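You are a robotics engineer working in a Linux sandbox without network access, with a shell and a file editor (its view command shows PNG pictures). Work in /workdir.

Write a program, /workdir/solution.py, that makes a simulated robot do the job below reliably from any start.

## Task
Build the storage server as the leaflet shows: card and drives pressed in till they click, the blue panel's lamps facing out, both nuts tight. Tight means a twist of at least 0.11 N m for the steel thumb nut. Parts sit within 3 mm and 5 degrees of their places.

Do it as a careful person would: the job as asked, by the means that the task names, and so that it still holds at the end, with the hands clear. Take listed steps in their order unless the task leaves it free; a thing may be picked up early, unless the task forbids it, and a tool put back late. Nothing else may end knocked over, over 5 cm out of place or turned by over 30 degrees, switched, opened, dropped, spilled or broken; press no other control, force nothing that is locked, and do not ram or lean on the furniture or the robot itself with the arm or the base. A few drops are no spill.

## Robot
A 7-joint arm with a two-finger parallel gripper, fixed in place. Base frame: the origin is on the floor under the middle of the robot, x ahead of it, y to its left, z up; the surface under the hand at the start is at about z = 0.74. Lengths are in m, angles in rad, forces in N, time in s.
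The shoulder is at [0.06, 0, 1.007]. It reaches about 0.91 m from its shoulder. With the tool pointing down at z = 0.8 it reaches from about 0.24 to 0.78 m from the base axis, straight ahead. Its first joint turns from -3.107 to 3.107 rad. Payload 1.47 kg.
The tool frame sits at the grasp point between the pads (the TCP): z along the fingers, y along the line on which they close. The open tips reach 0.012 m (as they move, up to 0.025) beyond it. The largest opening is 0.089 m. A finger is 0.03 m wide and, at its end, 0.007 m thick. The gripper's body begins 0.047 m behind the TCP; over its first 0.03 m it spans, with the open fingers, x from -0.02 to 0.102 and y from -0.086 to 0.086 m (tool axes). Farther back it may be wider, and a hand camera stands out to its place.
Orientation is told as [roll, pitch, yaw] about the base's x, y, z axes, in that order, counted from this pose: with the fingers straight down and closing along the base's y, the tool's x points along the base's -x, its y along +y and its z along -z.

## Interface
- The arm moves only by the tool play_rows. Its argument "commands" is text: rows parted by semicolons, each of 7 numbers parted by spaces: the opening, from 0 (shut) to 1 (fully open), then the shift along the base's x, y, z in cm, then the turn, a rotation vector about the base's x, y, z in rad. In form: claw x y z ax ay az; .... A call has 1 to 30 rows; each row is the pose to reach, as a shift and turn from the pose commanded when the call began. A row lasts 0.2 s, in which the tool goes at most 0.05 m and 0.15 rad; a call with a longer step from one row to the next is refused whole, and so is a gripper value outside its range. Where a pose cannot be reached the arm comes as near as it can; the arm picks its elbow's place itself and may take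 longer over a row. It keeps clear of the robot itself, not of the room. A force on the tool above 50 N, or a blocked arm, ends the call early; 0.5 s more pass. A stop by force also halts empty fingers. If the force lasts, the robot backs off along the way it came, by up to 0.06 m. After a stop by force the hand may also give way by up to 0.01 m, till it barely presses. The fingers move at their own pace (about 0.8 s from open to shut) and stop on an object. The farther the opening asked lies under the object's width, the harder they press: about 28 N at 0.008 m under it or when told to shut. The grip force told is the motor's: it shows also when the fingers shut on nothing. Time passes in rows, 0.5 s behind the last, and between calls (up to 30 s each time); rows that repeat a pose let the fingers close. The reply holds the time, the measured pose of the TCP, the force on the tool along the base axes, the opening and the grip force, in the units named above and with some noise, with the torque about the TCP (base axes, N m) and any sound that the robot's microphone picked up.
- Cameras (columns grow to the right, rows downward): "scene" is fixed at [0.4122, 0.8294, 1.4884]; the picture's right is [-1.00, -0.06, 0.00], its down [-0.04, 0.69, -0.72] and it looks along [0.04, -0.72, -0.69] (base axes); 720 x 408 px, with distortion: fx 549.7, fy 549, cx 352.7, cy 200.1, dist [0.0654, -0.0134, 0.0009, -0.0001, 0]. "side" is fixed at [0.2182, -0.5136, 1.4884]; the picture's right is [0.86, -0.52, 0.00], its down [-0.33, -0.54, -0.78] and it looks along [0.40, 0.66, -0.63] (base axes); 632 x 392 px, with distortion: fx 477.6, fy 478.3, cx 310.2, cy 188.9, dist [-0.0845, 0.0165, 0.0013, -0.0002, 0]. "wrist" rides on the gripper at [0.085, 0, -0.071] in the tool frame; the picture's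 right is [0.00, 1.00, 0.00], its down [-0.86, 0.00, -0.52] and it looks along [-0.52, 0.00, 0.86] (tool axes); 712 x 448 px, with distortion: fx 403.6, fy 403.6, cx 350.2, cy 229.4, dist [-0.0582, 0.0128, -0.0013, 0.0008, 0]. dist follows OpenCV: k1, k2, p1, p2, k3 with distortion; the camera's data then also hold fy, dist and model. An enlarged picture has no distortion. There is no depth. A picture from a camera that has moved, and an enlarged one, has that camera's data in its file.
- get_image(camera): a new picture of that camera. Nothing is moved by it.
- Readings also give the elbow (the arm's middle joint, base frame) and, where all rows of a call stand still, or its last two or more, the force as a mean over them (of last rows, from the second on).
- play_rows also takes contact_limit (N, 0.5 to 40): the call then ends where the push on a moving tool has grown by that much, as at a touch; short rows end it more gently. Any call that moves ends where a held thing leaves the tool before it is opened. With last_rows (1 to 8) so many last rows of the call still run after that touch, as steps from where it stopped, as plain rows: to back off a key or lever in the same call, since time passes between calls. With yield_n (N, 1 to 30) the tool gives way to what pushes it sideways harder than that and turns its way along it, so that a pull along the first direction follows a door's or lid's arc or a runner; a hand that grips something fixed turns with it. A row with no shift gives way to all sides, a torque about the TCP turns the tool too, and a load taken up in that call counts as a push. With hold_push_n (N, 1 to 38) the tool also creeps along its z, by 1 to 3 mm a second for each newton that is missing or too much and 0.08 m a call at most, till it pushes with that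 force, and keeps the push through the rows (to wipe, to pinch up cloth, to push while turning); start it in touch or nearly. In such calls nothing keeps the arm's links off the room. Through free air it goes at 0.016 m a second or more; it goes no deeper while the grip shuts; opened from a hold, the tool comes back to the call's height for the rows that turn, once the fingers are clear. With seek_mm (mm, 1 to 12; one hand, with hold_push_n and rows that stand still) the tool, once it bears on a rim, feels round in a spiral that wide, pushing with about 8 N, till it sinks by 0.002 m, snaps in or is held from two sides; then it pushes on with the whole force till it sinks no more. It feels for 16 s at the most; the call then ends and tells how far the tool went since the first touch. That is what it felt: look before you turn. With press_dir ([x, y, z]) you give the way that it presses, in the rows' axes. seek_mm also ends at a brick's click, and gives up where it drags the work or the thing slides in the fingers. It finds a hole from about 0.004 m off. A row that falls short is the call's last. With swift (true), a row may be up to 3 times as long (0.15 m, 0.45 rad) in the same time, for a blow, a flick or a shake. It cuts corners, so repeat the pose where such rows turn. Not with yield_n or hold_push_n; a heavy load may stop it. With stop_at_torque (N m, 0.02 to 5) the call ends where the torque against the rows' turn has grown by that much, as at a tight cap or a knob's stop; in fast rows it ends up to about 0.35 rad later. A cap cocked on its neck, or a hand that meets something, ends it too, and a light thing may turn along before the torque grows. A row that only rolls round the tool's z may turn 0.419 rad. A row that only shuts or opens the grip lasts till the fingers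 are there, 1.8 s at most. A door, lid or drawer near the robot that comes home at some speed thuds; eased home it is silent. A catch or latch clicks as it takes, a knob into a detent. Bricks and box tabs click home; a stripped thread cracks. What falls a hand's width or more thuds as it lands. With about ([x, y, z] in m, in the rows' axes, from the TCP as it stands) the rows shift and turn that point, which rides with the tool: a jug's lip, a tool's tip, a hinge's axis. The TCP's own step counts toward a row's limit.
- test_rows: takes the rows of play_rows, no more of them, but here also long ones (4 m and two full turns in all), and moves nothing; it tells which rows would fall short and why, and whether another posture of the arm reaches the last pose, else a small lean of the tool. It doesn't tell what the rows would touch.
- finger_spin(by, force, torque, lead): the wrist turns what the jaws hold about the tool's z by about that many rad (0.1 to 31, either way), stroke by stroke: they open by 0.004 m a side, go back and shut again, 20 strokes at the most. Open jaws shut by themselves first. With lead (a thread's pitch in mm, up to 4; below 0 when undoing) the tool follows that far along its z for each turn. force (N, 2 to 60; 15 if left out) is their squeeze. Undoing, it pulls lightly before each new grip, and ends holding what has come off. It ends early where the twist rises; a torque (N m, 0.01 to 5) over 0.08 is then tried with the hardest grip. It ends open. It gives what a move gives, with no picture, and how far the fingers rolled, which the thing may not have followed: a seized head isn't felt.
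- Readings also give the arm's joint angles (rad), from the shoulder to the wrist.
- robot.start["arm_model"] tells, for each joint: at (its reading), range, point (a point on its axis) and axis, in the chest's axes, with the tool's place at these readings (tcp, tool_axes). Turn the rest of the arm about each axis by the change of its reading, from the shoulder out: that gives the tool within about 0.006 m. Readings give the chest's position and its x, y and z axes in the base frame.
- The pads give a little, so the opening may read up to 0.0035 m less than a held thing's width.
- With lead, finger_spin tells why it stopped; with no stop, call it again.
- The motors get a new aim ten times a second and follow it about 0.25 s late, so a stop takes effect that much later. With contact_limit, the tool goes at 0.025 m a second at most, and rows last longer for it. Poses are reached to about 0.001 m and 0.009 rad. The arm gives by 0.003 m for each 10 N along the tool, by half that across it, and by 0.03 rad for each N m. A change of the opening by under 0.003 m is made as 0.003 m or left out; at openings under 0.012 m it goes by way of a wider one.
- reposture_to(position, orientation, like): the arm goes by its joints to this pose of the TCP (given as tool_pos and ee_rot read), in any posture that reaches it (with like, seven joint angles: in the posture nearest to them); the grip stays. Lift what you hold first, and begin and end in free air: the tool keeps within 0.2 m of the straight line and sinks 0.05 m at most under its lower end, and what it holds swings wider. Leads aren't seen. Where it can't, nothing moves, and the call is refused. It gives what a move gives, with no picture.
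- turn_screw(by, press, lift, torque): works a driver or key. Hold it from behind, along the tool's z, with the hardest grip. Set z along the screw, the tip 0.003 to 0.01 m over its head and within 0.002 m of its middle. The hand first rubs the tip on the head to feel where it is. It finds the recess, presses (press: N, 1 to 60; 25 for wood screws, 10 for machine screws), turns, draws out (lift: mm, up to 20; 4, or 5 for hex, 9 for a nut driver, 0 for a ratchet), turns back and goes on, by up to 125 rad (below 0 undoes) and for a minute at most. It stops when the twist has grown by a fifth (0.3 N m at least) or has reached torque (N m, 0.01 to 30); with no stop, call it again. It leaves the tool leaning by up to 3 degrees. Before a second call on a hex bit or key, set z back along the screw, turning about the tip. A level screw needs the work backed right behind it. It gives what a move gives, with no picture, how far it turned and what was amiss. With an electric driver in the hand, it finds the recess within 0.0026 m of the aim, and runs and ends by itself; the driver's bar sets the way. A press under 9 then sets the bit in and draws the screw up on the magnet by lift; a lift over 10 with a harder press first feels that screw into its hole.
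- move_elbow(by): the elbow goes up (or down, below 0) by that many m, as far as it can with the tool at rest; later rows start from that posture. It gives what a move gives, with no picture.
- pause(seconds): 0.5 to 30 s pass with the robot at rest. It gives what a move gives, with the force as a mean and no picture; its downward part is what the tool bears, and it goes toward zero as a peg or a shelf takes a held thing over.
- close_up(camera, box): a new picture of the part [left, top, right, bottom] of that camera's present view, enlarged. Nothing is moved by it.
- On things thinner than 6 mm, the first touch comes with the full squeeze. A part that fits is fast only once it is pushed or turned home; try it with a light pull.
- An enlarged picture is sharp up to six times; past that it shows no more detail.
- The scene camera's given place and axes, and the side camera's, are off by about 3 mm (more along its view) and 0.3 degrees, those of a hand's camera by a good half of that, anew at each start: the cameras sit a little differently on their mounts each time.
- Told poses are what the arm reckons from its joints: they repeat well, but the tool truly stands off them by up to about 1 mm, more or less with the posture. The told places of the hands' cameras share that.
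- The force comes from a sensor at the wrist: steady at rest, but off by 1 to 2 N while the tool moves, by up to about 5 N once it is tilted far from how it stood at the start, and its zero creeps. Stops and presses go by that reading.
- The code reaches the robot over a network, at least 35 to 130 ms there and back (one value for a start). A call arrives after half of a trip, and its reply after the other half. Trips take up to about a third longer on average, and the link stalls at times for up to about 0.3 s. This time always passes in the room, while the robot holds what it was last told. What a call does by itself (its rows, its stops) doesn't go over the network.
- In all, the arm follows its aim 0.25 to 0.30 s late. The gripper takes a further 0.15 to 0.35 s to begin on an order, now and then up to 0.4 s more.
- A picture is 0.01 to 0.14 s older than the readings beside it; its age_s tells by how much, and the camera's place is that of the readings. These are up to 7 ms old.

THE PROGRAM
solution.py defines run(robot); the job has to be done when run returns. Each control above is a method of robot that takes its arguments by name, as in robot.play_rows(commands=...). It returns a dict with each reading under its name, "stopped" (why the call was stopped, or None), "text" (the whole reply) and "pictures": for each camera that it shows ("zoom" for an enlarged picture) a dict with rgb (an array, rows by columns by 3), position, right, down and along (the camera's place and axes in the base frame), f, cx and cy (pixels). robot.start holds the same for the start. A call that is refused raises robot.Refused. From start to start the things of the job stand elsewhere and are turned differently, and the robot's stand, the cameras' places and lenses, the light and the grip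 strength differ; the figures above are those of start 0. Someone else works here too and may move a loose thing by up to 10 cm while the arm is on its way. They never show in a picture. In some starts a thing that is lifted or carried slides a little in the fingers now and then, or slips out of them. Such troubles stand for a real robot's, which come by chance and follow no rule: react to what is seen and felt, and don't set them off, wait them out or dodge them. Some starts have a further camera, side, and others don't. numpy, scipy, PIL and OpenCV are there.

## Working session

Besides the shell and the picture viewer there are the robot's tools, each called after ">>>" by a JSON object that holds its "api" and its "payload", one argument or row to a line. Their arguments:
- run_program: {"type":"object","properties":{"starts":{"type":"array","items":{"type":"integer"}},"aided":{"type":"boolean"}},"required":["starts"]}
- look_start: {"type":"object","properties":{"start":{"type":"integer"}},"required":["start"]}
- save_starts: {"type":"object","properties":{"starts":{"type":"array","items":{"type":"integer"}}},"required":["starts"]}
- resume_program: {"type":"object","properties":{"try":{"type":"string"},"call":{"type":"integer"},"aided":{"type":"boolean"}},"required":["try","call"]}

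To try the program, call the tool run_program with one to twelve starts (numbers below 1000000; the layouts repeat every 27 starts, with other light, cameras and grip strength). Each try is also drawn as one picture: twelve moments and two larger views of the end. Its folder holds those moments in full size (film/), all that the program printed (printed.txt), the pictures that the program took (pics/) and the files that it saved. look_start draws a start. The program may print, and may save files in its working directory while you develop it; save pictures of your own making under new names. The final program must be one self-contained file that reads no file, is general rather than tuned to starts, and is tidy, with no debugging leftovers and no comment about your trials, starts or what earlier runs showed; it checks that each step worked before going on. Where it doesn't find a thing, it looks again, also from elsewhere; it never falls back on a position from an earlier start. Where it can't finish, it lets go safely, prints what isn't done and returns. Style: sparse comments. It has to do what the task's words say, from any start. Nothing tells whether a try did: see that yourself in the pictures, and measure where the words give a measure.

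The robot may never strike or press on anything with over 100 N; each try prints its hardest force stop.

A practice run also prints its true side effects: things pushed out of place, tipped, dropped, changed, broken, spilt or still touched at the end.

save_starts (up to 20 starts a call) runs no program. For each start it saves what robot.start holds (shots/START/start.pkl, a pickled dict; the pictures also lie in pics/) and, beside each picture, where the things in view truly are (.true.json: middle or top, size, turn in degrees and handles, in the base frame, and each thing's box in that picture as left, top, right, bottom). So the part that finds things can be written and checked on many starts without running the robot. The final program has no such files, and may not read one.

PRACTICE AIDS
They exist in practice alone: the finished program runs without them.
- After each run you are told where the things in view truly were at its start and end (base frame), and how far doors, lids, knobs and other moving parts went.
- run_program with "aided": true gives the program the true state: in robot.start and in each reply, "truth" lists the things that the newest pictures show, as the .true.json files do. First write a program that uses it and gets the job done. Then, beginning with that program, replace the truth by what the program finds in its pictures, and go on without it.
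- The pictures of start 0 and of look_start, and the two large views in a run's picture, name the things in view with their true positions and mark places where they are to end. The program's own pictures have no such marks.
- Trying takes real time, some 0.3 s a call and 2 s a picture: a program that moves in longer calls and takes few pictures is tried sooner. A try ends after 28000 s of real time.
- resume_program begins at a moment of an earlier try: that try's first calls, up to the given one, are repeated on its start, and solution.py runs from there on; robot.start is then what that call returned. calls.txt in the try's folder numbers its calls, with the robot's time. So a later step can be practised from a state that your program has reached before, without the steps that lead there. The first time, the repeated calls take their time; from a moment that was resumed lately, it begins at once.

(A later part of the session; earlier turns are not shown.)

>>> {"api": "run_program", "payload": {
  "starts": [218,228,229,230,231,232,233,234,235,236,237,238]
}}

```text
start 218: the program ran to its end; ended at 1200 s after 449 calls; force stops 0; side effects: none; picture: runs/045_start218/film.png
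truly, at the start (base frame, m): server frame middle [0.605, 0.212, 0.807], turned -96.0 degrees; server fan middle [0.675, 0.452, 0.788], turned -93.0 degrees; dust screen middle [0.671, 0.358, 0.796], turned -93.0 degrees; drive comb middle [0.388, 0.181, 0.748], turned -50.0 degrees; front panel middle [0.66, -0.016, 0.803], turned -90.0 degrees; vented panel middle [0.697, -0.016, 0.803], turned -90.0 degrees; side panel middle [0.734, -0.016, 0.803], turned -90.0 degrees; side panel middle [0.771, -0.016, 0.803], turned -90.0 degrees; server lid middle [0.548, -0.018, 0.754], turned 1.0 degrees; hard drive middle [0.576, 0.475, 0.798], turned -93.0 degrees; hard drive middle [0.574, 0.431, 0.798], turned -93.0 degrees; hard drive middle [0.572, 0.387, 0.798], turned -93.0 degrees; hard drive middle [0.57, 0.343, 0.798], turned -93.0 degrees; controller card middle [0.479, 0.413, 0.777], turned -93.0 degrees; steel thumb nut middle [0.458, 0.138, 0.747], turned 114.0 degrees; steel thumb nut middle [0.748, 0.256, 0.747], turned 129.0 degrees
truly, at the end (base frame, m): server frame middle [0.605, 0.213, 0.807], turned -96.0 degrees; server fan middle [0.652, 0.208, 0.792], turned -96.0 degrees; dust screen middle [0.67, 0.206, 0.8], turned -96.0 degrees; drive comb middle [0.6, 0.214, 0.854], turned 84.0 degrees; front panel middle [0.528, 0.221, 0.807], turned -96.0 degrees; vented panel middle [0.682, 0.205, 0.807], turned -96.0 degrees; side panel middle [0.599, 0.153, 0.807], turned 174.0 degrees; side panel middle [0.611, 0.272, 0.807], turned 174.0 degrees; server lid middle [0.606, 0.213, 0.878], turned 84.0 degrees; hard drive middle [0.595, 0.177, 0.806], turned -96.0 degrees; hard drive middle [0.598, 0.201, 0.806], turned -96.0 degrees; hard drive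 middle [0.6, 0.225, 0.806], turned -96.0 degrees; hard drive middle [0.602, 0.249, 0.806], turned -96.0 degrees; controller card middle [0.542, 0.219, 0.784], turned -96.0 degrees; steel thumb nut middle [0.533, 0.28, 0.874], turned 131.0 degrees; steel thumb nut middle [0.676, 0.145, 0.874], turned -66.0 degrees
the server is built
END 15 1200.3

start 228: the program ran to its end; ended at 1821 s after 683 calls; force stops 0; side effects: none; picture: runs/045_start228/film.png
truly, at the start (base frame, m): server frame middle [0.741, 0.057, 0.807], turned 90.0 degrees; server fan middle [0.746, 0.286, 0.788], turned -90.0 degrees; dust screen middle [0.746, 0.192, 0.796], turned -90.0 degrees; drive comb middle [0.624, -0.047, 0.748], turned -174.0 degrees; front panel middle [0.679, -0.231, 0.803], turned -85.0 degrees; vented panel middle [0.716, -0.228, 0.803], turned -85.0 degrees; side panel middle [0.753, -0.224, 0.803], turned -85.0 degrees; side panel middle [0.79, -0.221, 0.803], turned -85.0 degrees; server lid middle [0.485, -0.134, 0.754], turned 2.0 degrees; hard drive middle [0.646, 0.304, 0.798], turned -90.0 degrees; hard drive middle [0.646, 0.26, 0.798], turned -90.0 degrees; hard drive middle [0.646, 0.216, 0.798], turned -90.0 degrees; hard drive middle [0.646, 0.172, 0.798], turned -90.0 degrees; controller card middle [0.552, 0.238, 0.777], turned -90.0 degrees; steel thumb nut middle [0.598, 0.109, 0.747], turned -118.0 degrees; steel thumb nut middle [0.629, 0.028, 0.747], turned -121.0 degrees
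truly, at the end (base frame, m): server frame middle [0.65, 0.057, 0.807], turned 90.0 degrees; server fan middle [0.603, 0.057, 0.792], turned 90.0 degrees; dust screen middle [0.584, 0.057, 0.8], turned 90.0 degrees; drive comb middle [0.665, 0.056, 0.854], turned 90.0 degrees; front panel middle [0.728, 0.057, 0.807], turned 90.0 degrees; vented panel middle [0.572, 0.057, 0.807], turned 90.0 degrees; side panel middle [0.65, 0.116, 0.807], turned 0.0 degrees; side panel middle [0.649, -0.003, 0.807], turned 180.0 degrees; server lid middle [0.65, 0.057, 0.878], turned 90.0 degrees; hard drive middle [0.656, 0.093, 0.806], turned 90.0 degrees; hard drive middle [0.656, 0.069, 0.806], turned 90.0 degrees; hard drive middle [0.656, 0.045, 0.806], turned 90.0 degrees; hard drive middle [0.656, 0.021, 0.806], turned 90.0 degrees; controller card middle [0.713, 0.057, 0.784], turned 90.0 degrees; steel thumb nut middle [0.572, 0.117, 0.874], turned 51.0 degrees; steel thumb nut middle [0.728, -0.004, 0.874], turned 56.0 degrees
the nut slipped out of the fingers
looking for the comb
looking for the nut
the fan slipped out of the fingers
the screen sticks; trying again
the card slipped out of the fingers
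the lid slipped out of the fingers
the server is built
END 15 1821.4

start 229: the program ran to its end; ended at 1343 s after 480 calls; force stops 0; side effects: none; picture: runs/045_start229/film.png
truly, at the start (base frame, m): server frame middle [0.665, 0.135, 0.807], turned 59.0 degrees; server fan middle [0.718, 0.403, 0.788], turned -88.0 degrees; dust screen middle [0.722, 0.309, 0.796], turned -88.0 degrees; drive comb middle [0.426, 0.183, 0.748], turned -168.0 degrees; front panel middle [0.65, -0.069, 0.803], turned -91.0 degrees; vented panel middle [0.687, -0.07, 0.803], turned -91.0 degrees; side panel middle [0.724, -0.07, 0.803], turned -91.0 degrees; side panel middle [0.761, -0.07, 0.803], turned -91.0 degrees; server lid middle [0.538, -0.075, 0.754], turned 2.0 degrees; hard drive middle [0.618, 0.418, 0.798], turned -88.0 degrees; hard drive middle [0.619, 0.375, 0.798], turned -88.0 degrees; hard drive middle [0.621, 0.331, 0.798], turned -88.0 degrees; hard drive middle [0.622, 0.287, 0.798], turned -88.0 degrees; controller card middle [0.526, 0.349, 0.777], turned -88.0 degrees; steel thumb nut middle [0.408, 0.252, 0.747], turned 99.0 degrees; steel thumb nut middle [0.419, 0.073, 0.747], turned -123.0 degrees
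truly, at the end (base frame, m): server frame middle [0.656, 0.137, 0.807], turned 59.0 degrees; server fan middle [0.615, 0.161, 0.792], turned 59.0 degrees; dust screen middle [0.599, 0.171, 0.8], turned 59.0 degrees; drive comb middle [0.661, 0.133, 0.854], turned -121.0 degrees; front panel middle [0.723, 0.097, 0.807], turned 59.0 degrees; vented panel middle [0.589, 0.178, 0.807], turned 59.0 degrees; side panel middle [0.687, 0.189, 0.807], turned 149.0 degrees; side panel middle [0.625, 0.085, 0.807], turned 149.0 degrees; server lid middle [0.655, 0.138, 0.878], turned 59.0 degrees; hard drive middle [0.679, 0.165, 0.806], turned 59.0 degrees; hard drive middle [0.667, 0.144, 0.806], turned 59.0 degrees; hard drive middle [0.654, 0.124, 0.806], turned 59.0 degrees; hard drive middle [0.642, 0.103, 0.806], turned 59.0 degrees; controller card middle [0.71, 0.105, 0.784], turned 59.0 degrees; steel thumb nut middle [0.62, 0.229, 0.874], turned 174.0 degrees; steel thumb nut middle [0.692, 0.045, 0.874], turned -65.0 degrees
the server is built
END 15 1343.2

start 230: the program ran to its end; ended at 1735 s after 626 calls; force stops 0; side effects: none; picture: runs/045_start230/film.png
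truly, at the start (base frame, m): server frame middle [0.664, 0.158, 0.807], turned -86.0 degrees; server fan middle [0.73, 0.405, 0.788], turned -88.0 degrees; dust screen middle [0.734, 0.311, 0.796], turned -88.0 degrees; drive comb middle [0.38, 0.239, 0.748], turned -81.0 degrees; front panel middle [0.64, -0.076, 0.803], turned -94.0 degrees; vented panel middle [0.677, -0.079, 0.803], turned -94.0 degrees; side panel middle [0.713, -0.082, 0.803], turned -94.0 degrees; side panel middle [0.75, -0.084, 0.803], turned -94.0 degrees; server lid middle [0.512, -0.088, 0.754], turned 179.0 degrees; hard drive middle [0.629, 0.42, 0.798], turned -88.0 degrees; hard drive middle [0.631, 0.376, 0.798], turned -88.0 degrees; hard drive middle [0.633, 0.332, 0.798], turned -88.0 degrees; hard drive middle [0.635, 0.288, 0.798], turned -88.0 degrees; controller card middle [0.538, 0.35, 0.777], turned -88.0 degrees; steel thumb nut middle [0.559, 0.057, 0.747], turned -85.0 degrees; steel thumb nut middle [0.916, -0.06, 0.747], turned 158.0 degrees
truly, at the end (base frame, m): server frame middle [0.633, 0.155, 0.807], turned -86.0 degrees; server fan middle [0.68, 0.158, 0.792], turned -86.0 degrees; dust screen middle [0.699, 0.159, 0.8], turned -86.0 degrees; drive comb middle [0.627, 0.153, 0.854], turned -86.0 degrees; front panel middle [0.555, 0.15, 0.807], turned -86.0 degrees; vented panel middle [0.711, 0.159, 0.807], turned -86.0 degrees; side panel middle [0.637, 0.095, 0.807], turned -176.0 degrees; side panel middle [0.63, 0.214, 0.807], turned -176.0 degrees; server lid middle [0.633, 0.155, 0.878], turned -86.0 degrees; hard drive middle [0.629, 0.118, 0.806], turned -86.0 degrees; hard drive middle [0.628, 0.142, 0.806], turned -86.0 degrees; hard drive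 middle [0.626, 0.166, 0.806], turned -86.0 degrees; hard drive middle [0.625, 0.19, 0.806], turned -86.0 degrees; controller card middle [0.57, 0.15, 0.784], turned -86.0 degrees; steel thumb nut middle [0.551, 0.209, 0.874], turned 5.0 degrees; steel thumb nut middle [0.715, 0.1, 0.874], turned -52.0 degrees
the nut slipped out of the fingers
the nut could not be brought to a free spot
the server is built
END 15 1735.1

start 231: the program ran to its end; ended at 1152 s after 423 calls; force stops 0; side effects: none; picture: runs/045_start231/film.png
truly, at the start (base frame, m): server frame middle [0.598, 0.158, 0.807], turned -95.0 degrees; server fan middle [0.73, 0.421, 0.788], turned -89.0 degrees; dust screen middle [0.732, 0.327, 0.796], turned -89.0 degrees; drive comb middle [0.355, 0.104, 0.748], turned -49.0 degrees; front panel middle [0.624, -0.068, 0.803], turned -95.0 degrees; vented panel middle [0.661, -0.071, 0.803], turned -95.0 degrees; side panel middle [0.698, -0.074, 0.803], turned -95.0 degrees; side panel middle [0.735, -0.078, 0.803], turned -95.0 degrees; server lid middle [0.435, -0.066, 0.754], turned 95.0 degrees; hard drive middle [0.63, 0.438, 0.798], turned -89.0 degrees; hard drive middle [0.631, 0.394, 0.798], turned -89.0 degrees; hard drive middle [0.631, 0.35, 0.798], turned -89.0 degrees; hard drive middle [0.632, 0.306, 0.798], turned -89.0 degrees; controller card middle [0.537, 0.371, 0.777], turned -89.0 degrees; steel thumb nut middle [0.448, 0.045, 0.747], turned -62.0 degrees; steel thumb nut middle [0.71, 0.054, 0.747], turned 58.0 degrees
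truly, at the end (base frame, m): server frame middle [0.598, 0.158, 0.807], turned -95.0 degrees; server fan middle [0.645, 0.154, 0.792], turned -95.0 degrees; dust screen middle [0.663, 0.153, 0.8], turned -95.0 degrees; drive comb middle [0.592, 0.159, 0.854], turned 85.0 degrees; front panel middle [0.52, 0.164, 0.807], turned -95.0 degrees; vented panel middle [0.675, 0.152, 0.807], turned -95.0 degrees; side panel middle [0.594, 0.098, 0.807], turned 175.0 degrees; side panel middle [0.603, 0.218, 0.807], turned 175.0 degrees; server lid middle [0.598, 0.158, 0.878], turned 85.0 degrees; hard drive middle [0.589, 0.123, 0.806], turned -95.0 degrees; hard drive middle [0.591, 0.146, 0.806], turned -95.0 degrees; hard drive middle [0.593, 0.17, 0.806], turned -95.0 degrees; hard drive middle [0.595, 0.194, 0.806], turned -95.0 degrees; controller card middle [0.535, 0.163, 0.784], turned -95.0 degrees; steel thumb nut middle [0.525, 0.224, 0.874], turned -43.0 degrees; steel thumb nut middle [0.671, 0.092, 0.874], turned 139.0 degrees
the server is built
END 15 1151.8

start 232: the program ran to its end; ended at 1250 s after 461 calls; force stops 0; side effects: none; picture: runs/045_start232/film.png
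truly, at the start (base frame, m): server frame middle [0.598, 0.134, 0.807], turned 1.0 degrees; server fan middle [0.697, 0.408, 0.788], turned -82.0 degrees; dust screen middle [0.71, 0.315, 0.796], turned -82.0 degrees; drive comb middle [0.342, 0.161, 0.748], turned 142.0 degrees; front panel middle [0.654, -0.099, 0.803], turned -91.0 degrees; vented panel middle [0.691, -0.1, 0.803], turned -91.0 degrees; side panel middle [0.728, -0.1, 0.803], turned -91.0 degrees; side panel middle [0.765, -0.101, 0.803], turned -91.0 degrees; server lid middle [0.45, -0.073, 0.754], turned -172.0 degrees; hard drive middle [0.595, 0.413, 0.798], turned -82.0 degrees; hard drive middle [0.601, 0.37, 0.798], turned -82.0 degrees; hard drive middle [0.607, 0.326, 0.798], turned -82.0 degrees; hard drive middle [0.613, 0.283, 0.798], turned -82.0 degrees; controller card middle [0.511, 0.335, 0.777], turned -82.0 degrees; steel thumb nut middle [0.437, 0.253, 0.747], turned 48.0 degrees; steel thumb nut middle [0.447, 0.308, 0.747], turned -61.0 degrees
truly, at the end (base frame, m): server frame middle [0.598, 0.134, 0.807], turned 1.0 degrees; server fan middle [0.596, 0.181, 0.792], turned 1.0 degrees; dust screen middle [0.596, 0.2, 0.8], turned 1.0 degrees; drive comb middle [0.598, 0.128, 0.854], turned -179.0 degrees; front panel middle [0.599, 0.056, 0.807], turned 1.0 degrees; vented panel middle [0.596, 0.212, 0.807], turned 1.0 degrees; side panel middle [0.658, 0.135, 0.807], turned -89.0 degrees; side panel middle [0.538, 0.132, 0.807], turned 91.0 degrees; server lid middle [0.597, 0.134, 0.878], turned -179.0 degrees; hard drive middle [0.634, 0.129, 0.806], turned 1.0 degrees; hard drive middle [0.61, 0.128, 0.806], turned 1.0 degrees; hard drive middle [0.586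, 0.128, 0.806], turned 1.0 degrees; hard drive middle [0.562, 0.127, 0.806], turned 1.0 degrees; controller card middle [0.599, 0.071, 0.784], turned 1.0 degrees; steel thumb nut middle [0.539, 0.055, 0.874], turned 86.0 degrees; steel thumb nut middle [0.656, 0.213, 0.874], turned 19.0 degrees
the server is built
END 15 1249.9

start 233: the program ran to its end; ended at 1346 s after 484 calls; force stops 0; side effects: none; picture: runs/045_start233/film.png
truly, at the start (base frame, m): server frame middle [0.661, 0.209, 0.807], turned 94.0 degrees; server fan middle [0.634, 0.477, 0.788], turned -90.0 degrees; dust screen middle [0.635, 0.383, 0.796], turned -90.0 degrees; drive comb middle [0.387, 0.182, 0.748], turned -112.0 degrees; front panel middle [0.593, -0.001, 0.803], turned -86.0 degrees; vented panel middle [0.63, 0.002, 0.803], turned -86.0 degrees; side panel middle [0.667, 0.005, 0.803], turned -86.0 degrees; side panel middle [0.704, 0.008, 0.803], turned -86.0 degrees; server lid middle [0.415, -0.047, 0.754], turned 98.0 degrees; hard drive middle [0.534, 0.495, 0.798], turned -90.0 degrees; hard drive middle [0.534, 0.451, 0.798], turned -90.0 degrees; hard drive middle [0.534, 0.407, 0.798], turned -90.0 degrees; hard drive middle [0.535, 0.363, 0.798], turned -90.0 degrees; controller card middle [0.441, 0.429, 0.777], turned -90.0 degrees; steel thumb nut middle [0.514, 0.206, 0.747], turned 28.0 degrees; steel thumb nut middle [0.543, 0.307, 0.747], turned 95.0 degrees
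truly, at the end (base frame, m): server frame middle [0.618, 0.207, 0.807], turned 94.0 degrees; server fan middle [0.571, 0.203, 0.792], turned 94.0 degrees; dust screen middle [0.552, 0.202, 0.8], turned 94.0 degrees; drive comb middle [0.624, 0.206, 0.854], turned -86.0 degrees; front panel middle [0.695, 0.211, 0.807], turned 94.0 degrees; vented panel middle [0.54, 0.202, 0.807], turned 94.0 degrees; side panel middle [0.614, 0.266, 0.807], turned -176.0 degrees; side panel middle [0.622, 0.147, 0.807], turned -176.0 degrees; server lid middle [0.619, 0.206, 0.878], turned 94.0 degrees; hard drive middle [0.621, 0.243, 0.806], turned 94.0 degrees; hard drive middle [0.623, 0.219, 0.806], turned 94.0 degrees; hard drive middle [0.625, 0.195, 0.806], turned 94.0 degrees; hard drive middle [0.626, 0.171, 0.806], turned 94.0 degrees; controller card middle [0.681, 0.211, 0.784], turned 94.0 degrees; steel thumb nut middle [0.7, 0.152, 0.874], turned -87.0 degrees; steel thumb nut middle [0.536, 0.261, 0.874], turned 158.0 degrees
the card slipped out of the fingers
the server is built
END 15 1345.8

start 234: the program ran to its end; ended at 1194 s after 445 calls; force stops 0; side effects: none; picture: runs/045_start234/film.png
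truly, at the start (base frame, m): server frame middle [0.619, 0.157, 0.807], turned -83.0 degrees; server fan middle [0.719, 0.395, 0.788], turned -91.0 degrees; dust screen middle [0.718, 0.301, 0.796], turned -91.0 degrees; drive comb middle [0.447, 0.141, 0.748], turned 33.0 degrees; front panel middle [0.662, -0.065, 0.803], turned -90.0 degrees; vented panel middle [0.699, -0.065, 0.803], turned -90.0 degrees; side panel middle [0.736, -0.065, 0.803], turned -90.0 degrees; side panel middle [0.773, -0.065, 0.803], turned -90.0 degrees; server lid middle [0.477, -0.051, 0.754], turned 130.0 degrees; hard drive middle [0.62, 0.416, 0.798], turned -91.0 degrees; hard drive middle [0.619, 0.372, 0.798], turned -91.0 degrees; hard drive middle [0.618, 0.328, 0.798], turned -91.0 degrees; hard drive middle [0.617, 0.284, 0.798], turned -91.0 degrees; controller card middle [0.525, 0.352, 0.777], turned -91.0 degrees; steel thumb nut middle [0.458, 0.31, 0.747], turned 87.0 degrees; steel thumb nut middle [0.43, 0.219, 0.747], turned -163.0 degrees
truly, at the end (base frame, m): server frame middle [0.619, 0.157, 0.807], turned -83.0 degrees; server fan middle [0.665, 0.162, 0.792], turned -83.0 degrees; dust screen middle [0.684, 0.165, 0.8], turned -83.0 degrees; drive comb middle [0.613, 0.156, 0.854], turned -83.0 degrees; front panel middle [0.541, 0.148, 0.807], turned -83.0 degrees; vented panel middle [0.696, 0.166, 0.807], turned -83.0 degrees; side panel middle [0.626, 0.097, 0.807], turned -173.0 degrees; side panel middle [0.611, 0.217, 0.807], turned -173.0 degrees; server lid middle [0.619, 0.157, 0.878], turned 97.0 degrees; hard drive middle [0.617, 0.12, 0.806], turned -83.0 degrees; hard drive middle [0.614, 0.144, 0.806], turned -83.0 degrees; hard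 drive middle [0.611, 0.168, 0.806], turned -83.0 degrees; hard drive middle [0.608, 0.192, 0.806], turned -83.0 degrees; controller card middle [0.556, 0.15, 0.784], turned -83.0 degrees; steel thumb nut middle [0.703, 0.106, 0.874], turned 129.0 degrees; steel thumb nut middle [0.534, 0.207, 0.874], turned -73.0 degrees
the server is built
END 15 1194.2

start 235: the program ran to its end; ended at 2315 s after 917 calls; force stops 0; side effects: none; picture: runs/045_start235/film.png
truly, at the start (base frame, m): server frame middle [0.602, 0.19, 0.807], turned -100.0 degrees; server fan middle [0.682, 0.479, 0.788], turned -87.0 degrees; dust screen middle [0.687, 0.385, 0.796], turned -87.0 degrees; drive comb middle [0.388, 0.2, 0.748], turned -140.0 degrees; front panel middle [0.654, -0.024, 0.803], turned -88.0 degrees; vented panel middle [0.691, -0.023, 0.803], turned -88.0 degrees; side panel middle [0.728, -0.021, 0.803], turned -88.0 degrees; side panel middle [0.765, -0.02, 0.803], turned -88.0 degrees; server lid middle [0.43, -0.043, 0.754], turned 89.0 degrees; hard drive middle [0.581, 0.492, 0.798], turned -87.0 degrees; hard drive middle [0.583, 0.448, 0.798], turned -87.0 degrees; hard drive middle [0.586, 0.404, 0.798], turned -87.0 degrees; hard drive middle [0.588, 0.36, 0.798], turned -87.0 degrees; controller card middle [0.491, 0.421, 0.777], turned -87.0 degrees; steel thumb nut middle [0.434, 0.378, 0.747], turned 28.0 degrees; steel thumb nut middle [0.555, 0.002, 0.747], turned -159.0 degrees
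truly, at the end (base frame, m): server frame middle [0.602, 0.19, 0.807], turned -100.0 degrees; server fan middle [0.648, 0.182, 0.792], turned -100.0 degrees; dust screen middle [0.667, 0.178, 0.8], turned -100.0 degrees; drive comb middle [0.596, 0.192, 0.854], turned -100.0 degrees; front panel middle [0.526, 0.205, 0.807], turned -100.0 degrees; vented panel middle [0.679, 0.177, 0.807], turned -100.0 degrees; side panel middle [0.592, 0.131, 0.807], turned 170.0 degrees; side panel middle [0.614, 0.249, 0.807], turned 170.0 degrees; server lid middle [0.603, 0.19, 0.878], turned 80.0 degrees; hard drive middle [0.59, 0.156, 0.806], turned -100.0 degrees; hard drive middle [0.594, 0.18, 0.806], turned -100.0 degrees; hard drive middle [0.599, 0.203, 0.806], turned -100.0 degrees; hard drive middle [0.603, 0.227, 0.806], turned -100.0 degrees; controller card middle [0.54, 0.202, 0.784], turned -100.0 degrees; steel thumb nut middle [0.536, 0.263, 0.874], turned 65.0 degrees; steel thumb nut middle [0.668, 0.117, 0.874], turned -66.0 degrees
the drive slipped out of the fingers
the drive slipped out of the fingers
the drive slipped out of the fingers
the drive slipped out of the fingers
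the drive could not be brought to a free spot
the drive slipped out of the fingers
missed the drive
missed the drive
missed the drive
the server is built
END 15 2315.4

start 236: the program ran to its end; ended at 1408 s after 522 calls; force stops 0; side effects: none; picture: runs/045_start236/film.png
truly, at the start (base frame, m): server frame middle [0.209, -0.576, 0.807], turned 173.0 degrees; server fan middle [0.466, -0.677, 0.788], turned -176.0 degrees; dust screen middle [0.372, -0.684, 0.796], turned -176.0 degrees; drive comb middle [0.314, -0.356, 0.748], turned 154.0 degrees; front panel middle [-0.015, -0.612, 0.803], turned 180.0 degrees; vented panel middle [-0.015, -0.649, 0.803], turned 180.0 degrees; side panel middle [-0.015, -0.686, 0.803], turned -180.0 degrees; side panel middle [-0.015, -0.723, 0.803], turned 180.0 degrees; server lid middle [0.013, -0.468, 0.754], turned -96.0 degrees; hard drive middle [0.477, -0.576, 0.798], turned -176.0 degrees; hard drive middle [0.433, -0.579, 0.798], turned -176.0 degrees; hard drive middle [0.389, -0.583, 0.798], turned -176.0 degrees; hard drive middle [0.345, -0.586, 0.798], turned -176.0 degrees; controller card middle [0.404, -0.488, 0.777], turned -176.0 degrees; steel thumb nut middle [0.135, -0.406, 0.747], turned -170.0 degrees; steel thumb nut middle [0.099, -0.627, 0.747], turned -145.0 degrees
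truly, at the end (base frame, m): server frame middle [0.209, -0.576, 0.807], turned 173.0 degrees; server fan middle [0.204, -0.623, 0.792], turned 173.0 degrees; dust screen middle [0.202, -0.641, 0.8], turned 173.0 degrees; drive comb middle [0.211, -0.569, 0.854], turned 173.0 degrees; front panel middle [0.219, -0.498, 0.807], turned 173.0 degrees; vented panel middle [0.2, -0.653, 0.807], turned 173.0 degrees; side panel middle [0.149, -0.569, 0.807], turned 83.0 degrees; side panel middle [0.269, -0.582, 0.807], turned 83.0 degrees; server lid middle [0.209, -0.576, 0.878], turned 173.0 degrees; hard drive middle [0.174, -0.566, 0.806], turned 173.0 degrees; hard drive middle [0.198, -0.568, 0.806], turned 173.0 degrees; hard drive middle [0.222, -0.571, 0.806], turned 173.0 degrees; hard drive middle [0.246, -0.574, 0.806], turned 173.0 degrees; controller card middle [0.216, -0.513, 0.784], turned 173.0 degrees; steel thumb nut middle [0.278, -0.505, 0.874], turned -123.0 degrees; steel thumb nut middle [0.141, -0.646, 0.874], turned 4.0 degrees
the drive sticks; trying again
the vented panel slipped out of the fingers
the vented panel slipped out of the fingers
missed the nut
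looking for the nut
the server is built
END 15 1408.3

start 237: the program ran to its end; ended at 1337 s after 512 calls; force stops 0; side effects: none; picture: runs/045_start237/film.png
truly, at the start (base frame, m): server frame middle [0.705, 0.087, 0.807], turned -83.0 degrees; server fan middle [0.703, 0.357, 0.788], turned -81.0 degrees; dust screen middle [0.717, 0.264, 0.796], turned -81.0 degrees; drive comb middle [0.48, 0.06, 0.748], turned 8.0 degrees; front panel middle [0.702, -0.126, 0.803], turned -90.0 degrees; vented panel middle [0.739, -0.126, 0.803], turned -90.0 degrees; side panel middle [0.776, -0.126, 0.803], turned -90.0 degrees; side panel middle [0.813, -0.126, 0.803], turned -90.0 degrees; server lid middle [0.584, -0.101, 0.754], turned 6.0 degrees; hard drive middle [0.601, 0.361, 0.798], turned -81.0 degrees; hard drive middle [0.608, 0.317, 0.798], turned -81.0 degrees; hard drive middle [0.614, 0.274, 0.798], turned -81.0 degrees; hard drive middle [0.621, 0.23, 0.798], turned -81.0 degrees; controller card middle [0.518, 0.281, 0.777], turned -81.0 degrees; steel thumb nut middle [0.573, 0.044, 0.747], turned 61.0 degrees; steel thumb nut middle [0.528, 0.107, 0.747], turned -86.0 degrees
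truly, at the end (base frame, m): server frame middle [0.647, 0.078, 0.807], turned -83.0 degrees; server fan middle [0.694, 0.084, 0.792], turned -83.0 degrees; dust screen middle [0.713, 0.086, 0.8], turned -83.0 degrees; drive comb middle [0.643, 0.077, 0.854], turned 97.0 degrees; front panel middle [0.569, 0.069, 0.807], turned -83.0 degrees; vented panel middle [0.724, 0.087, 0.807], turned -83.0 degrees; side panel middle [0.655, 0.018, 0.807], turned -173.0 degrees; side panel middle [0.64, 0.138, 0.807], turned -173.0 degrees; server lid middle [0.647, 0.078, 0.878], turned 97.0 degrees; hard drive middle [0.645, 0.042, 0.806], turned -83.0 degrees; hard drive middle [0.642, 0.065, 0.806], turned -83.0 degrees; hard drive middle [0.64, 0.089, 0.806], turned -83.0 degrees; hard drive middle [0.637, 0.113, 0.806], turned -83.0 degrees; controller card middle [0.584, 0.071, 0.784], turned -83.0 degrees; steel thumb nut middle [0.562, 0.128, 0.874], turned -131.0 degrees; steel thumb nut middle [0.731, 0.028, 0.874], turned -174.0 degrees
the server is built
END 15 1337.3

start 238: the program ran to its end; ended at 1519 s after 563 calls; force stops 0; side effects: none; picture: runs/045_start238/film.png
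truly, at the start (base frame, m): server frame middle [0.217, -0.586, 0.807], turned 1.0 degrees; server fan middle [0.461, -0.653, 0.788], turned -176.0 degrees; dust screen middle [0.368, -0.66, 0.796], turned -176.0 degrees; drive comb middle [0.107, -0.541, 0.748], turned -92.0 degrees; front panel middle [-0.015, -0.612, 0.803], turned 180.0 degrees; vented panel middle [-0.015, -0.649, 0.803], turned 180.0 degrees; side panel middle [-0.015, -0.686, 0.803], turned -180.0 degrees; side panel middle [-0.015, -0.723, 0.803], turned 180.0 degrees; server lid middle [-0.027, -0.474, 0.754], turned 84.0 degrees; hard drive middle [0.473, -0.552, 0.798], turned -176.0 degrees; hard drive middle [0.429, -0.556, 0.798], turned -176.0 degrees; hard drive middle [0.385, -0.559, 0.798], turned -176.0 degrees; hard drive middle [0.341, -0.562, 0.798], turned -176.0 degrees; controller card middle [0.4, -0.464, 0.777], turned -176.0 degrees; steel thumb nut middle [0.198, -0.459, 0.747], turned 133.0 degrees; steel thumb nut middle [0.218, -0.349, 0.747], turned 15.0 degrees
truly, at the end (base frame, m): server frame middle [0.216, -0.573, 0.807], turned 0.0 degrees; server fan middle [0.216, -0.526, 0.792], turned 0.0 degrees; dust screen middle [0.216, -0.507, 0.8], turned 0.0 degrees; drive comb middle [0.217, -0.58, 0.854], turned -180.0 degrees; front panel middle [0.216, -0.651, 0.807], turned 0.0 degrees; vented panel middle [0.216, -0.495, 0.807], turned 0.0 degrees; side panel middle [0.276, -0.573, 0.807], turned 90.0 degrees; side panel middle [0.157, -0.574, 0.807], turned 90.0 degrees; server lid middle [0.216, -0.574, 0.878], turned -180.0 degrees; hard drive middle [0.252, -0.579, 0.806], turned 0.0 degrees; hard drive middle [0.228, -0.579, 0.806], turned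 0.0 degrees; hard drive middle [0.204, -0.579, 0.806], turned 0.0 degrees; hard drive middle [0.18, -0.579, 0.806], turned 0.0 degrees; steel thumb nut middle [0.276, -0.495, 0.874], turned 164.0 degrees; steel thumb nut middle [0.157, -0.651, 0.874], turned 67.0 degrees; drive holder middle [0.401, -0.529, 0.752], turned -176.0 degrees
the drive slipped out of the fingers
missed the lid
looking for the lid
the lid slipped out of the fingers
the server is built
END 15 1518.5
```

```bash
cd /workdir; awk '/^== comb/{p=1} /^== front/{p=0} p' runs/045_start228/debug.txt | cut -c1-200; awk '/^== lid/{p=1} /^== nut/{p=0} p' runs/045_start228/debug.txt | cut -c1-200; echo; grep -n "slipped" -B3 runs/045_start235/debug.txt | cut -c1-220; grep -n "free spot" -B8 runs/045_start235/debug.txt runs/045_start230/debug.txt | cut -c20-220
```

```text
== comb 935.6
  sight comb 0.55 [0.2 0.3 0. ] [ 0.  0. -1.]
 grip comb 22.0 24.9 [-0.4 -0.5  0.1] [2. 2. 1.] [-0.2  0.4 -0.5] slack 156 [ 0.   -0.22]
  sight frame 0.51 [-0.3  0.3  0.2] [ 1. -1.  0.]
  settled [0. 0.] [ 0.3 -0.1  0.3] [2. 1. 2.] [-0.16  1.61] 101
  lowered comb 113.4 release 112.8
  proud 0.5
== lid 1205.3
  sight lid 0.62 [-1.7 -3.2  0. ] [ 0.  0. -1.]
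 grip lid 13.5 24.6 [ 0.5  0.4 -0.3] [ 2. -0. -5.] [-0.9  0.4  1. ] slack 276 [-0.4   1.06]
   !! 1220.8 ['stopped in row 4: the held thing left the tool; the commanded pose is now the measured one'] [ 484. -133.  878.] w 0.0
## the lid slipped out of the fingers
fallen lid [ 484. -133.  739.] [(0.62, ([ 486., -132.,  739.])), (0.62, ([ 486., -132.,  739.])), (0.62, ([ 486., -132.,  739.]))]
confirm 0.63 [0. 0. 1.] [ 485.4 -132.1  752.8]
  recheck panel rack [0. 0.]
## swing [ 504. -280. 1029.] [ 383. -204.  949.]
  sight lid 0.64 [0.1 0.2 0. ] [ 0. -0. -1.]
 grip lid 13.5 24.7 [0.2 0.7 0.1] [ 0.  0. -1.] [ 0.  -0.4 -0.6] slack 275 [0.14 1.33]
  settled [0. 0.] [0.3 0.  0.1] [ 2.  2. -4.] [0.42 0.23] 103
  lowered lid 124.2 release 124.3
  proud 0.4

97-  sight drive rack 0.47 [ 0.1 -0.3 -0.1] [ 1. -2. -1.]
98- grip drive 9.2 25.7 [-0.5 -0.3  0.5] [ 0. -4.  1.] [ 0.1 -0.7  0.2] slack 37 [0.26 0.84]
99-   !! 463.1 ['stopped in row 5: the held thing left the tool; the commanded pose is now the measured one'] [543. 474. 983.] w 0.0
100:## the drive slipped out of the fingers
--
114- lift True [-0.5 -0.2 -1.6]
115-   !! 594.3 ['heard: thud', 'stopped in row 2: the held thing left the tool; the commanded pose is now the measured one'] [294. 502. 923.] w 37.199999999999996
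116-## move stopped [294. 502. 923.] [294. 502. 814.]
117:## the drive slipped out of the fingers
--
130- grip drive 70.1 25.7 [-0.3  0.1 -0.4] [-0.  2.  1.] [ 0.8 -1.1  0.3] slack 133 [-0.55  0.87]
131- lift True [ 0.1  0.3 -1.2]
132-   !! 728.9 ['heard: thud', 'stopped in row 7: the held thing left the tool; the commanded pose is now the measured one'] [312. 518. 987.] w 17.5
133:## the drive slipped out of the fingers
--
139- grip drive 70.1 24.8 [-0.2 -0.2 -0.4] [-2.  1. -2.] [ 1.2 -0.9  1.5] slack 109 [-0.16  0.85]
140- lift True [ 0.4 -0.2 -1.8]
141-   !! 782.8 ['stopped in row 4: the held thing left the tool; the commanded pose is now the measured one'] [302. 517. 904.] w 8.4
142:## the drive slipped out of the fingers
--
191- grip drive 9.6 26.0 [-0.2  0.1  0.6] [-1. -2. -1.] [ 0.4 -1.   0.4] slack 138 [-0.37  0.46]
192- lift True [ 0.4  0.3 -1.8]
193-   !! 1195.2 ['heard: thud', 'stopped in row 12: the held thing left the tool; the commanded pose is now the measured one'] [ 399.  403. 1042.] w 0.0
194:## the drive slipped out of the fingers
ebug.txt-152-  recheck nut [0. 0.]
ebug.txt-153-roomiest 115.0
ebug.txt-154-plan 55 9.5 tool [-0.45  0.74 -0.5 ] (([  1. ,   0. ,   0. , 773.9]), [[-0.5, 0.0, -0.87], [323.32, 516.0, 804.63]])
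ebug.txt-155- grip drive 9.6 25.6 [-0.6 -0.3 -0.2] [-1.  3.  4.] [ 0.9 -1.6  0.3] slack 222 [-1.94 -1.34]
ebug.txt-156- lift True [-0.1 -0.5 -1.4]
ebug.txt-157-   !! 911.4 ['out of reach, approached as far as the arm can: row 21 (row 21: joint 1 at its end (1 is at the shoulder); short by 0.001 m and 0.052 rad)'] [ 323.  500. 1001.] w 9.2
ebug.txt-158-## swing [ 294.  467. 1069.] [323. 516. 830.]
ebug.txt-159-## move stopped [ 294.  467. 1069.] [323. 516. 830.]
ebug.txt:160:## the drive could not be brought to a free spot

ebug.txt-193-  proud 0.8
ebug.txt-194-== nut 1445.9
ebug.txt-195-## move stopped [873. -44. 830.] [874. -44. 797.]
ebug.txt-196-  sight nut 0.49 [ 2.7 -4.9  0. ] [-0. -0.  0.]
ebug.txt-197-  sight nut 0.47 [0.1 0.4 0. ] [ 0. -0. -0.]
ebug.txt-198- grip nut 17.6 28.3 [ 0.7  0.2 -0.3] [-1.  0. -1.] [ 0.3  0.5 -0.8] slack 11 [ 0.58 -0.52]
ebug.txt-199-park nut [ 682. -193.]
ebug.txt-200-## move stopped [ 677. -200.  829.] [ 677. -201.  794.]
ebug.txt:201:## the nut could not be brought to a free spot
```

```bash
cd /workdir; awk '/^== front/{p=1} /^== lid/{p=0} p' runs/045_start228/debug.txt | cut -c1-200; tail -12 runs/045_start228/debug.txt | cut -c1-220; grep -n "slid\|shift" runs/045_start228/debug.txt | cut -c1-200; ls runs/045_start228/pics | grep png | tail -32 | tr '\n' ' '
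```

```text
== front panel 975.6
shift panel rack [(106, ([-58.,  31.,   0.]), 0)]
  sight panel rack 0.63 [-2.5 -2.6  0. ] [-0.  1. -0.]
 grip front panel 2.7 21.7 [-0.4  0.1  0.3] [ 0. -2.  1.] [-0.3  0.1 -0.7] slack 53 [-0.36  0.98]
slid panel rack [-56.  34.   0.] [-55.9  33.5   0.2] [ 0.9 -0.3 -0.8]
  sight panel rack 0.42 [ 0.2 -0.2  0.6] [-0.  1. -6.]
 grip front panel 2.7 22.5 [ 0.4 -0.   0. ] [ 4. -0. -3.] [-0.3  0.  -0.8] slack 116 [-0.39  0.99]
  sight frame 0.51 [-0.1  0.  -0.1] [ 1. -2. -1.]
  settled [0. 0.] [-0.4  0.8  0. ] [ 5. -2.  4.] [ 0.15 -1.45] 12
  lowered front panel 11.9 release 12
  proud 0.0
== vented panel 1047.0
  sight panel rack 0.42 [ 0.4 -0.1 -0.3] [-4.  1.  2.]
 grip vented panel 2.7 22.2 [ 0.5 -0.   0.6] [-2. -0.  1.] [-1.4  0.1 -0.8] slack 82 [-0.41  1.  ]
  sight frame 0.52 [0.2 0.1 0.1] [ 3. -1.  0.]
  settled [0. 0.] [-0.3  0.4  0.1] [ 1. -2. -3.] [ 0.04 -1.45] 153
  lowered vented panel 30.4 release 30.0
  proud 0.0
== side panel 1098.5
  sight panel rack 0.55 [-0.4  0.3 -0.1] [-2. -1. -0.]
 grip side panel 2.7 23.2 [ 0.4 -0.3  0.3] [-3.  2. -0.] [-0.6  0.2 -1.1] slack 14 [-0.02 -1.93]
  sight frame 0.49 [-0.8  0.2  0. ] [ 1. -1. -1.]
  settled [0. 0.] [0.6 0.5 0.1] [ 0.  2. -0.] [-0.26 -0.07] 83
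  lowered side panel 41.7 release 40.0
  proud -0.1
== side panel 1144.3
  sight panel rack 0.52 [-0.2 -0.2 -0.3] [-2.  0. -1.]
 grip side panel 2.7 22.5 [-0.4  0.3 -0.3] [-2.  0. -2.] [-0.1  0.1 -1. ] slack 48 [-0.45  1.02]
slid panel rack [ 22. -12.   0.] [ 22.3 -12.1  -0.1] [-1.4  0.6 -0.6]
  sight panel rack 0.52 [-1.1  0.  -0.4] [0. 0. 1.]
 grip side panel 2.7 22.4 [-0.6  0.3 -0.3] [0. 0. 0.] [ 0.3  0.2 -0.8] slack 25 [-0.42  1.04]
  sight frame 0.51 [ 0.  -0.4 -0.3] [ 0. -0.  1.]
  settled [0. 0.] [0.2 0.3 0.2] [ 0. -2.  3.] [-0.19  0.14] 74
  lowered side panel 39.8 release 40.0
  proud 0.1
  sight frame 0.45 [ 0.5  0.2 -0.7] [-0.  1. -3.]
  settled [0. 0.] [0.3 0.  0.1] [ 0. -2.  0.] [0.17 0.03] 170
  lowered nut 131.4 release 127.0
  spin 3.3 ['chest axes: [[1.0, 0.0, 0.0], [0.0, 1.0, 0.0], [0.0, 0.0, 1.0]]', 'fingers rolled: 18.5', 'strokes: 7']
  spin 5.8 ['chest axes: [[1.0, 0.0, 0.0], [0.0, 1.0, 0.0], [0.0, 0.0, 1.0]]', 'fingers rolled: 15.708', 'strokes: 6']
  spin 6.2 ['fingers rolled: 3.91', 'strokes: 4', 'stopped: the twist at the wrist rose to the torque asked for']
  proud 0.2
  sight frame 0.6 [ 0.7  0.9 -0.4] [-0.  1. -5.]
 grip lid 13.5 25.0 [0.1 0.6 0.5] [0. 0. 1.] [-0.3 -1.4  0.1] slack 110 [0.04 0.11]
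slid frame [51. -0.  0.] [50.6  0.  12.4] [-17.   -2.   17.6]
## the server is built
## END 15 1821.4
16:shift drive rack [(42, ([-42.,  -5.,   0.]), 0)]
17:shift panel rack [(106, ([-58.,  31.,   0.]), 0)]
18:shift frame [(210, ([-90.,   0.,   0.]), 2)]
32:shift drive rack [(42, ([-42.,  -5.,   0.]), 0)]
33:shift panel rack [(106, ([-58.,  31.,   0.]), 0)]
34:shift frame [(130, ([-90.,   0.,   0.]), 0)]
37:slid frame [-90.   0.   0.] [-91.   -0.7   0. ] [ 3.8 -0.6 -0.4]
40:shift drive rack [(42, ([-42.,  -5.,   0.]), 0)]
41:shift panel rack [(106, ([-58.,  31.,   0.]), 0)]
57:shift drive rack [(42, ([-42.,  -5.,   0.]), 0)]
58:shift panel rack [(106, ([-58.,  31.,   0.]), 0)]
61:slid drive rack [-41.  -2.   0.] [-40.9  -2.1   0.4] [ 2.3  0.2 -0.3]
184:shift panel rack [(106, ([-58.,  31.,   0.]), 0)]
187:slid panel rack [-56.  34.   0.] [-55.9  33.5   0.2] [ 0.9 -0.3 -0.8]
211:slid panel rack [ 22. -12.   0.] [ 22.3 -12.1  -0.1] [-1.4  0.6 -0.6]
262:slid frame [51. -0.  0.] [50.6  0.  12.4] [-17.   -2.   17.6]
427_wrist.png 430_wrist.png 448_wrist.png 457_wrist.png 468_wrist.png 471_wrist.png 484_wrist.png 493_wrist.png 507_wrist.png 516_wrist.png 529_wrist.png 538_wrist.png 551_wrist.png 563_wrist.png 572_wrist.png 586_wrist.png 594_wrist.png 596_wrist.png 598_wrist.png 601_wrist.png 603_wrist.png 605_zoom.png 607_zoom.png 609_zoom.png 615_wrist.png 636_wrist.png 650_wrist.png 658_wrist.png 679_wrist.png 696_wrist.png 704_wrist.png 729_wrist.png 
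```

```bash
cd /workdir; for f in runs/*/debug.txt; do tail -5 $f | grep -H --label=$f "slid frame" ; done | cut -c1-200; grep -h "slid frame" runs/04[45]*/debug.txt | head -20
```

```text
runs/029_start186/debug.txt:slid frame [ 7. -0.  0.] [ 6.3 -0.2  2.1] [-14.9  -0.8   7.4]
runs/045_start228/debug.txt:slid frame [51. -0.  0.] [50.6  0.  12.4] [-17.   -2.   17.6]
runs/045_start237/debug.txt:slid frame [18.  3.  0.] [17.9  2.1  5. ] [-17.1  -3.   12.1]
slid frame [-42.   1.   0.] [-42.1   1.3  -0.5] [ 7.  -1.4 -0.2]
slid frame [-17. -12.   0.] [-18.2 -10.6  -0.2] [ 4.5  4.  -0.4]
slid frame [-21.   2.   0.] [-21.7   0.5  -0.3] [ 7.2 -0.8  0.1]
slid frame [-12.   3.   0.] [-13.4   1.8  -0.1] [ 3.2 -2.7  0.3]
slid frame [-15.   4.   0.] [-15.1   2.8  -0.1] [ 5.7 -2.6  0.2]
slid frame [-21.   3.   0.] [-21.2   0.8  -0.1] [ 5.3 -2.4 -0.1]
slid frame [-15.  -1.   0.] [-16.7  -1.5  -0.4] [ 3.2 -0.1 -0.4]
slid frame [-90.   0.   0.] [-91.   -0.7   0. ] [ 3.8 -0.6 -0.4]
slid frame [51. -0.  0.] [50.6  0.  12.4] [-17.   -2.   17.6]
slid frame [-8.  3.  0.] [-9.1  1.1 -0.3] [ 5.4 -2.4  0. ]
slid frame [-30.  -2.   0.] [-30.9  -4.    0.3] [ 5.4 -0.3 -0.2]
slid frame [-42.   0.   0.] [-42.6  -1.9   0. ] [ 9.2 -0.5  0.2]
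slid frame [-57.  -7.   0.] [-57.4  -8.7   0.2] [6.2 0.3 0.5]
slid frame [18.  3.  0.] [17.9  2.1  5. ] [-17.1  -3.   12.1]
slid frame [ 2. 12.  0.] [ 0.  12.  -0.1] [-1.2 -7.7  0. ]
```

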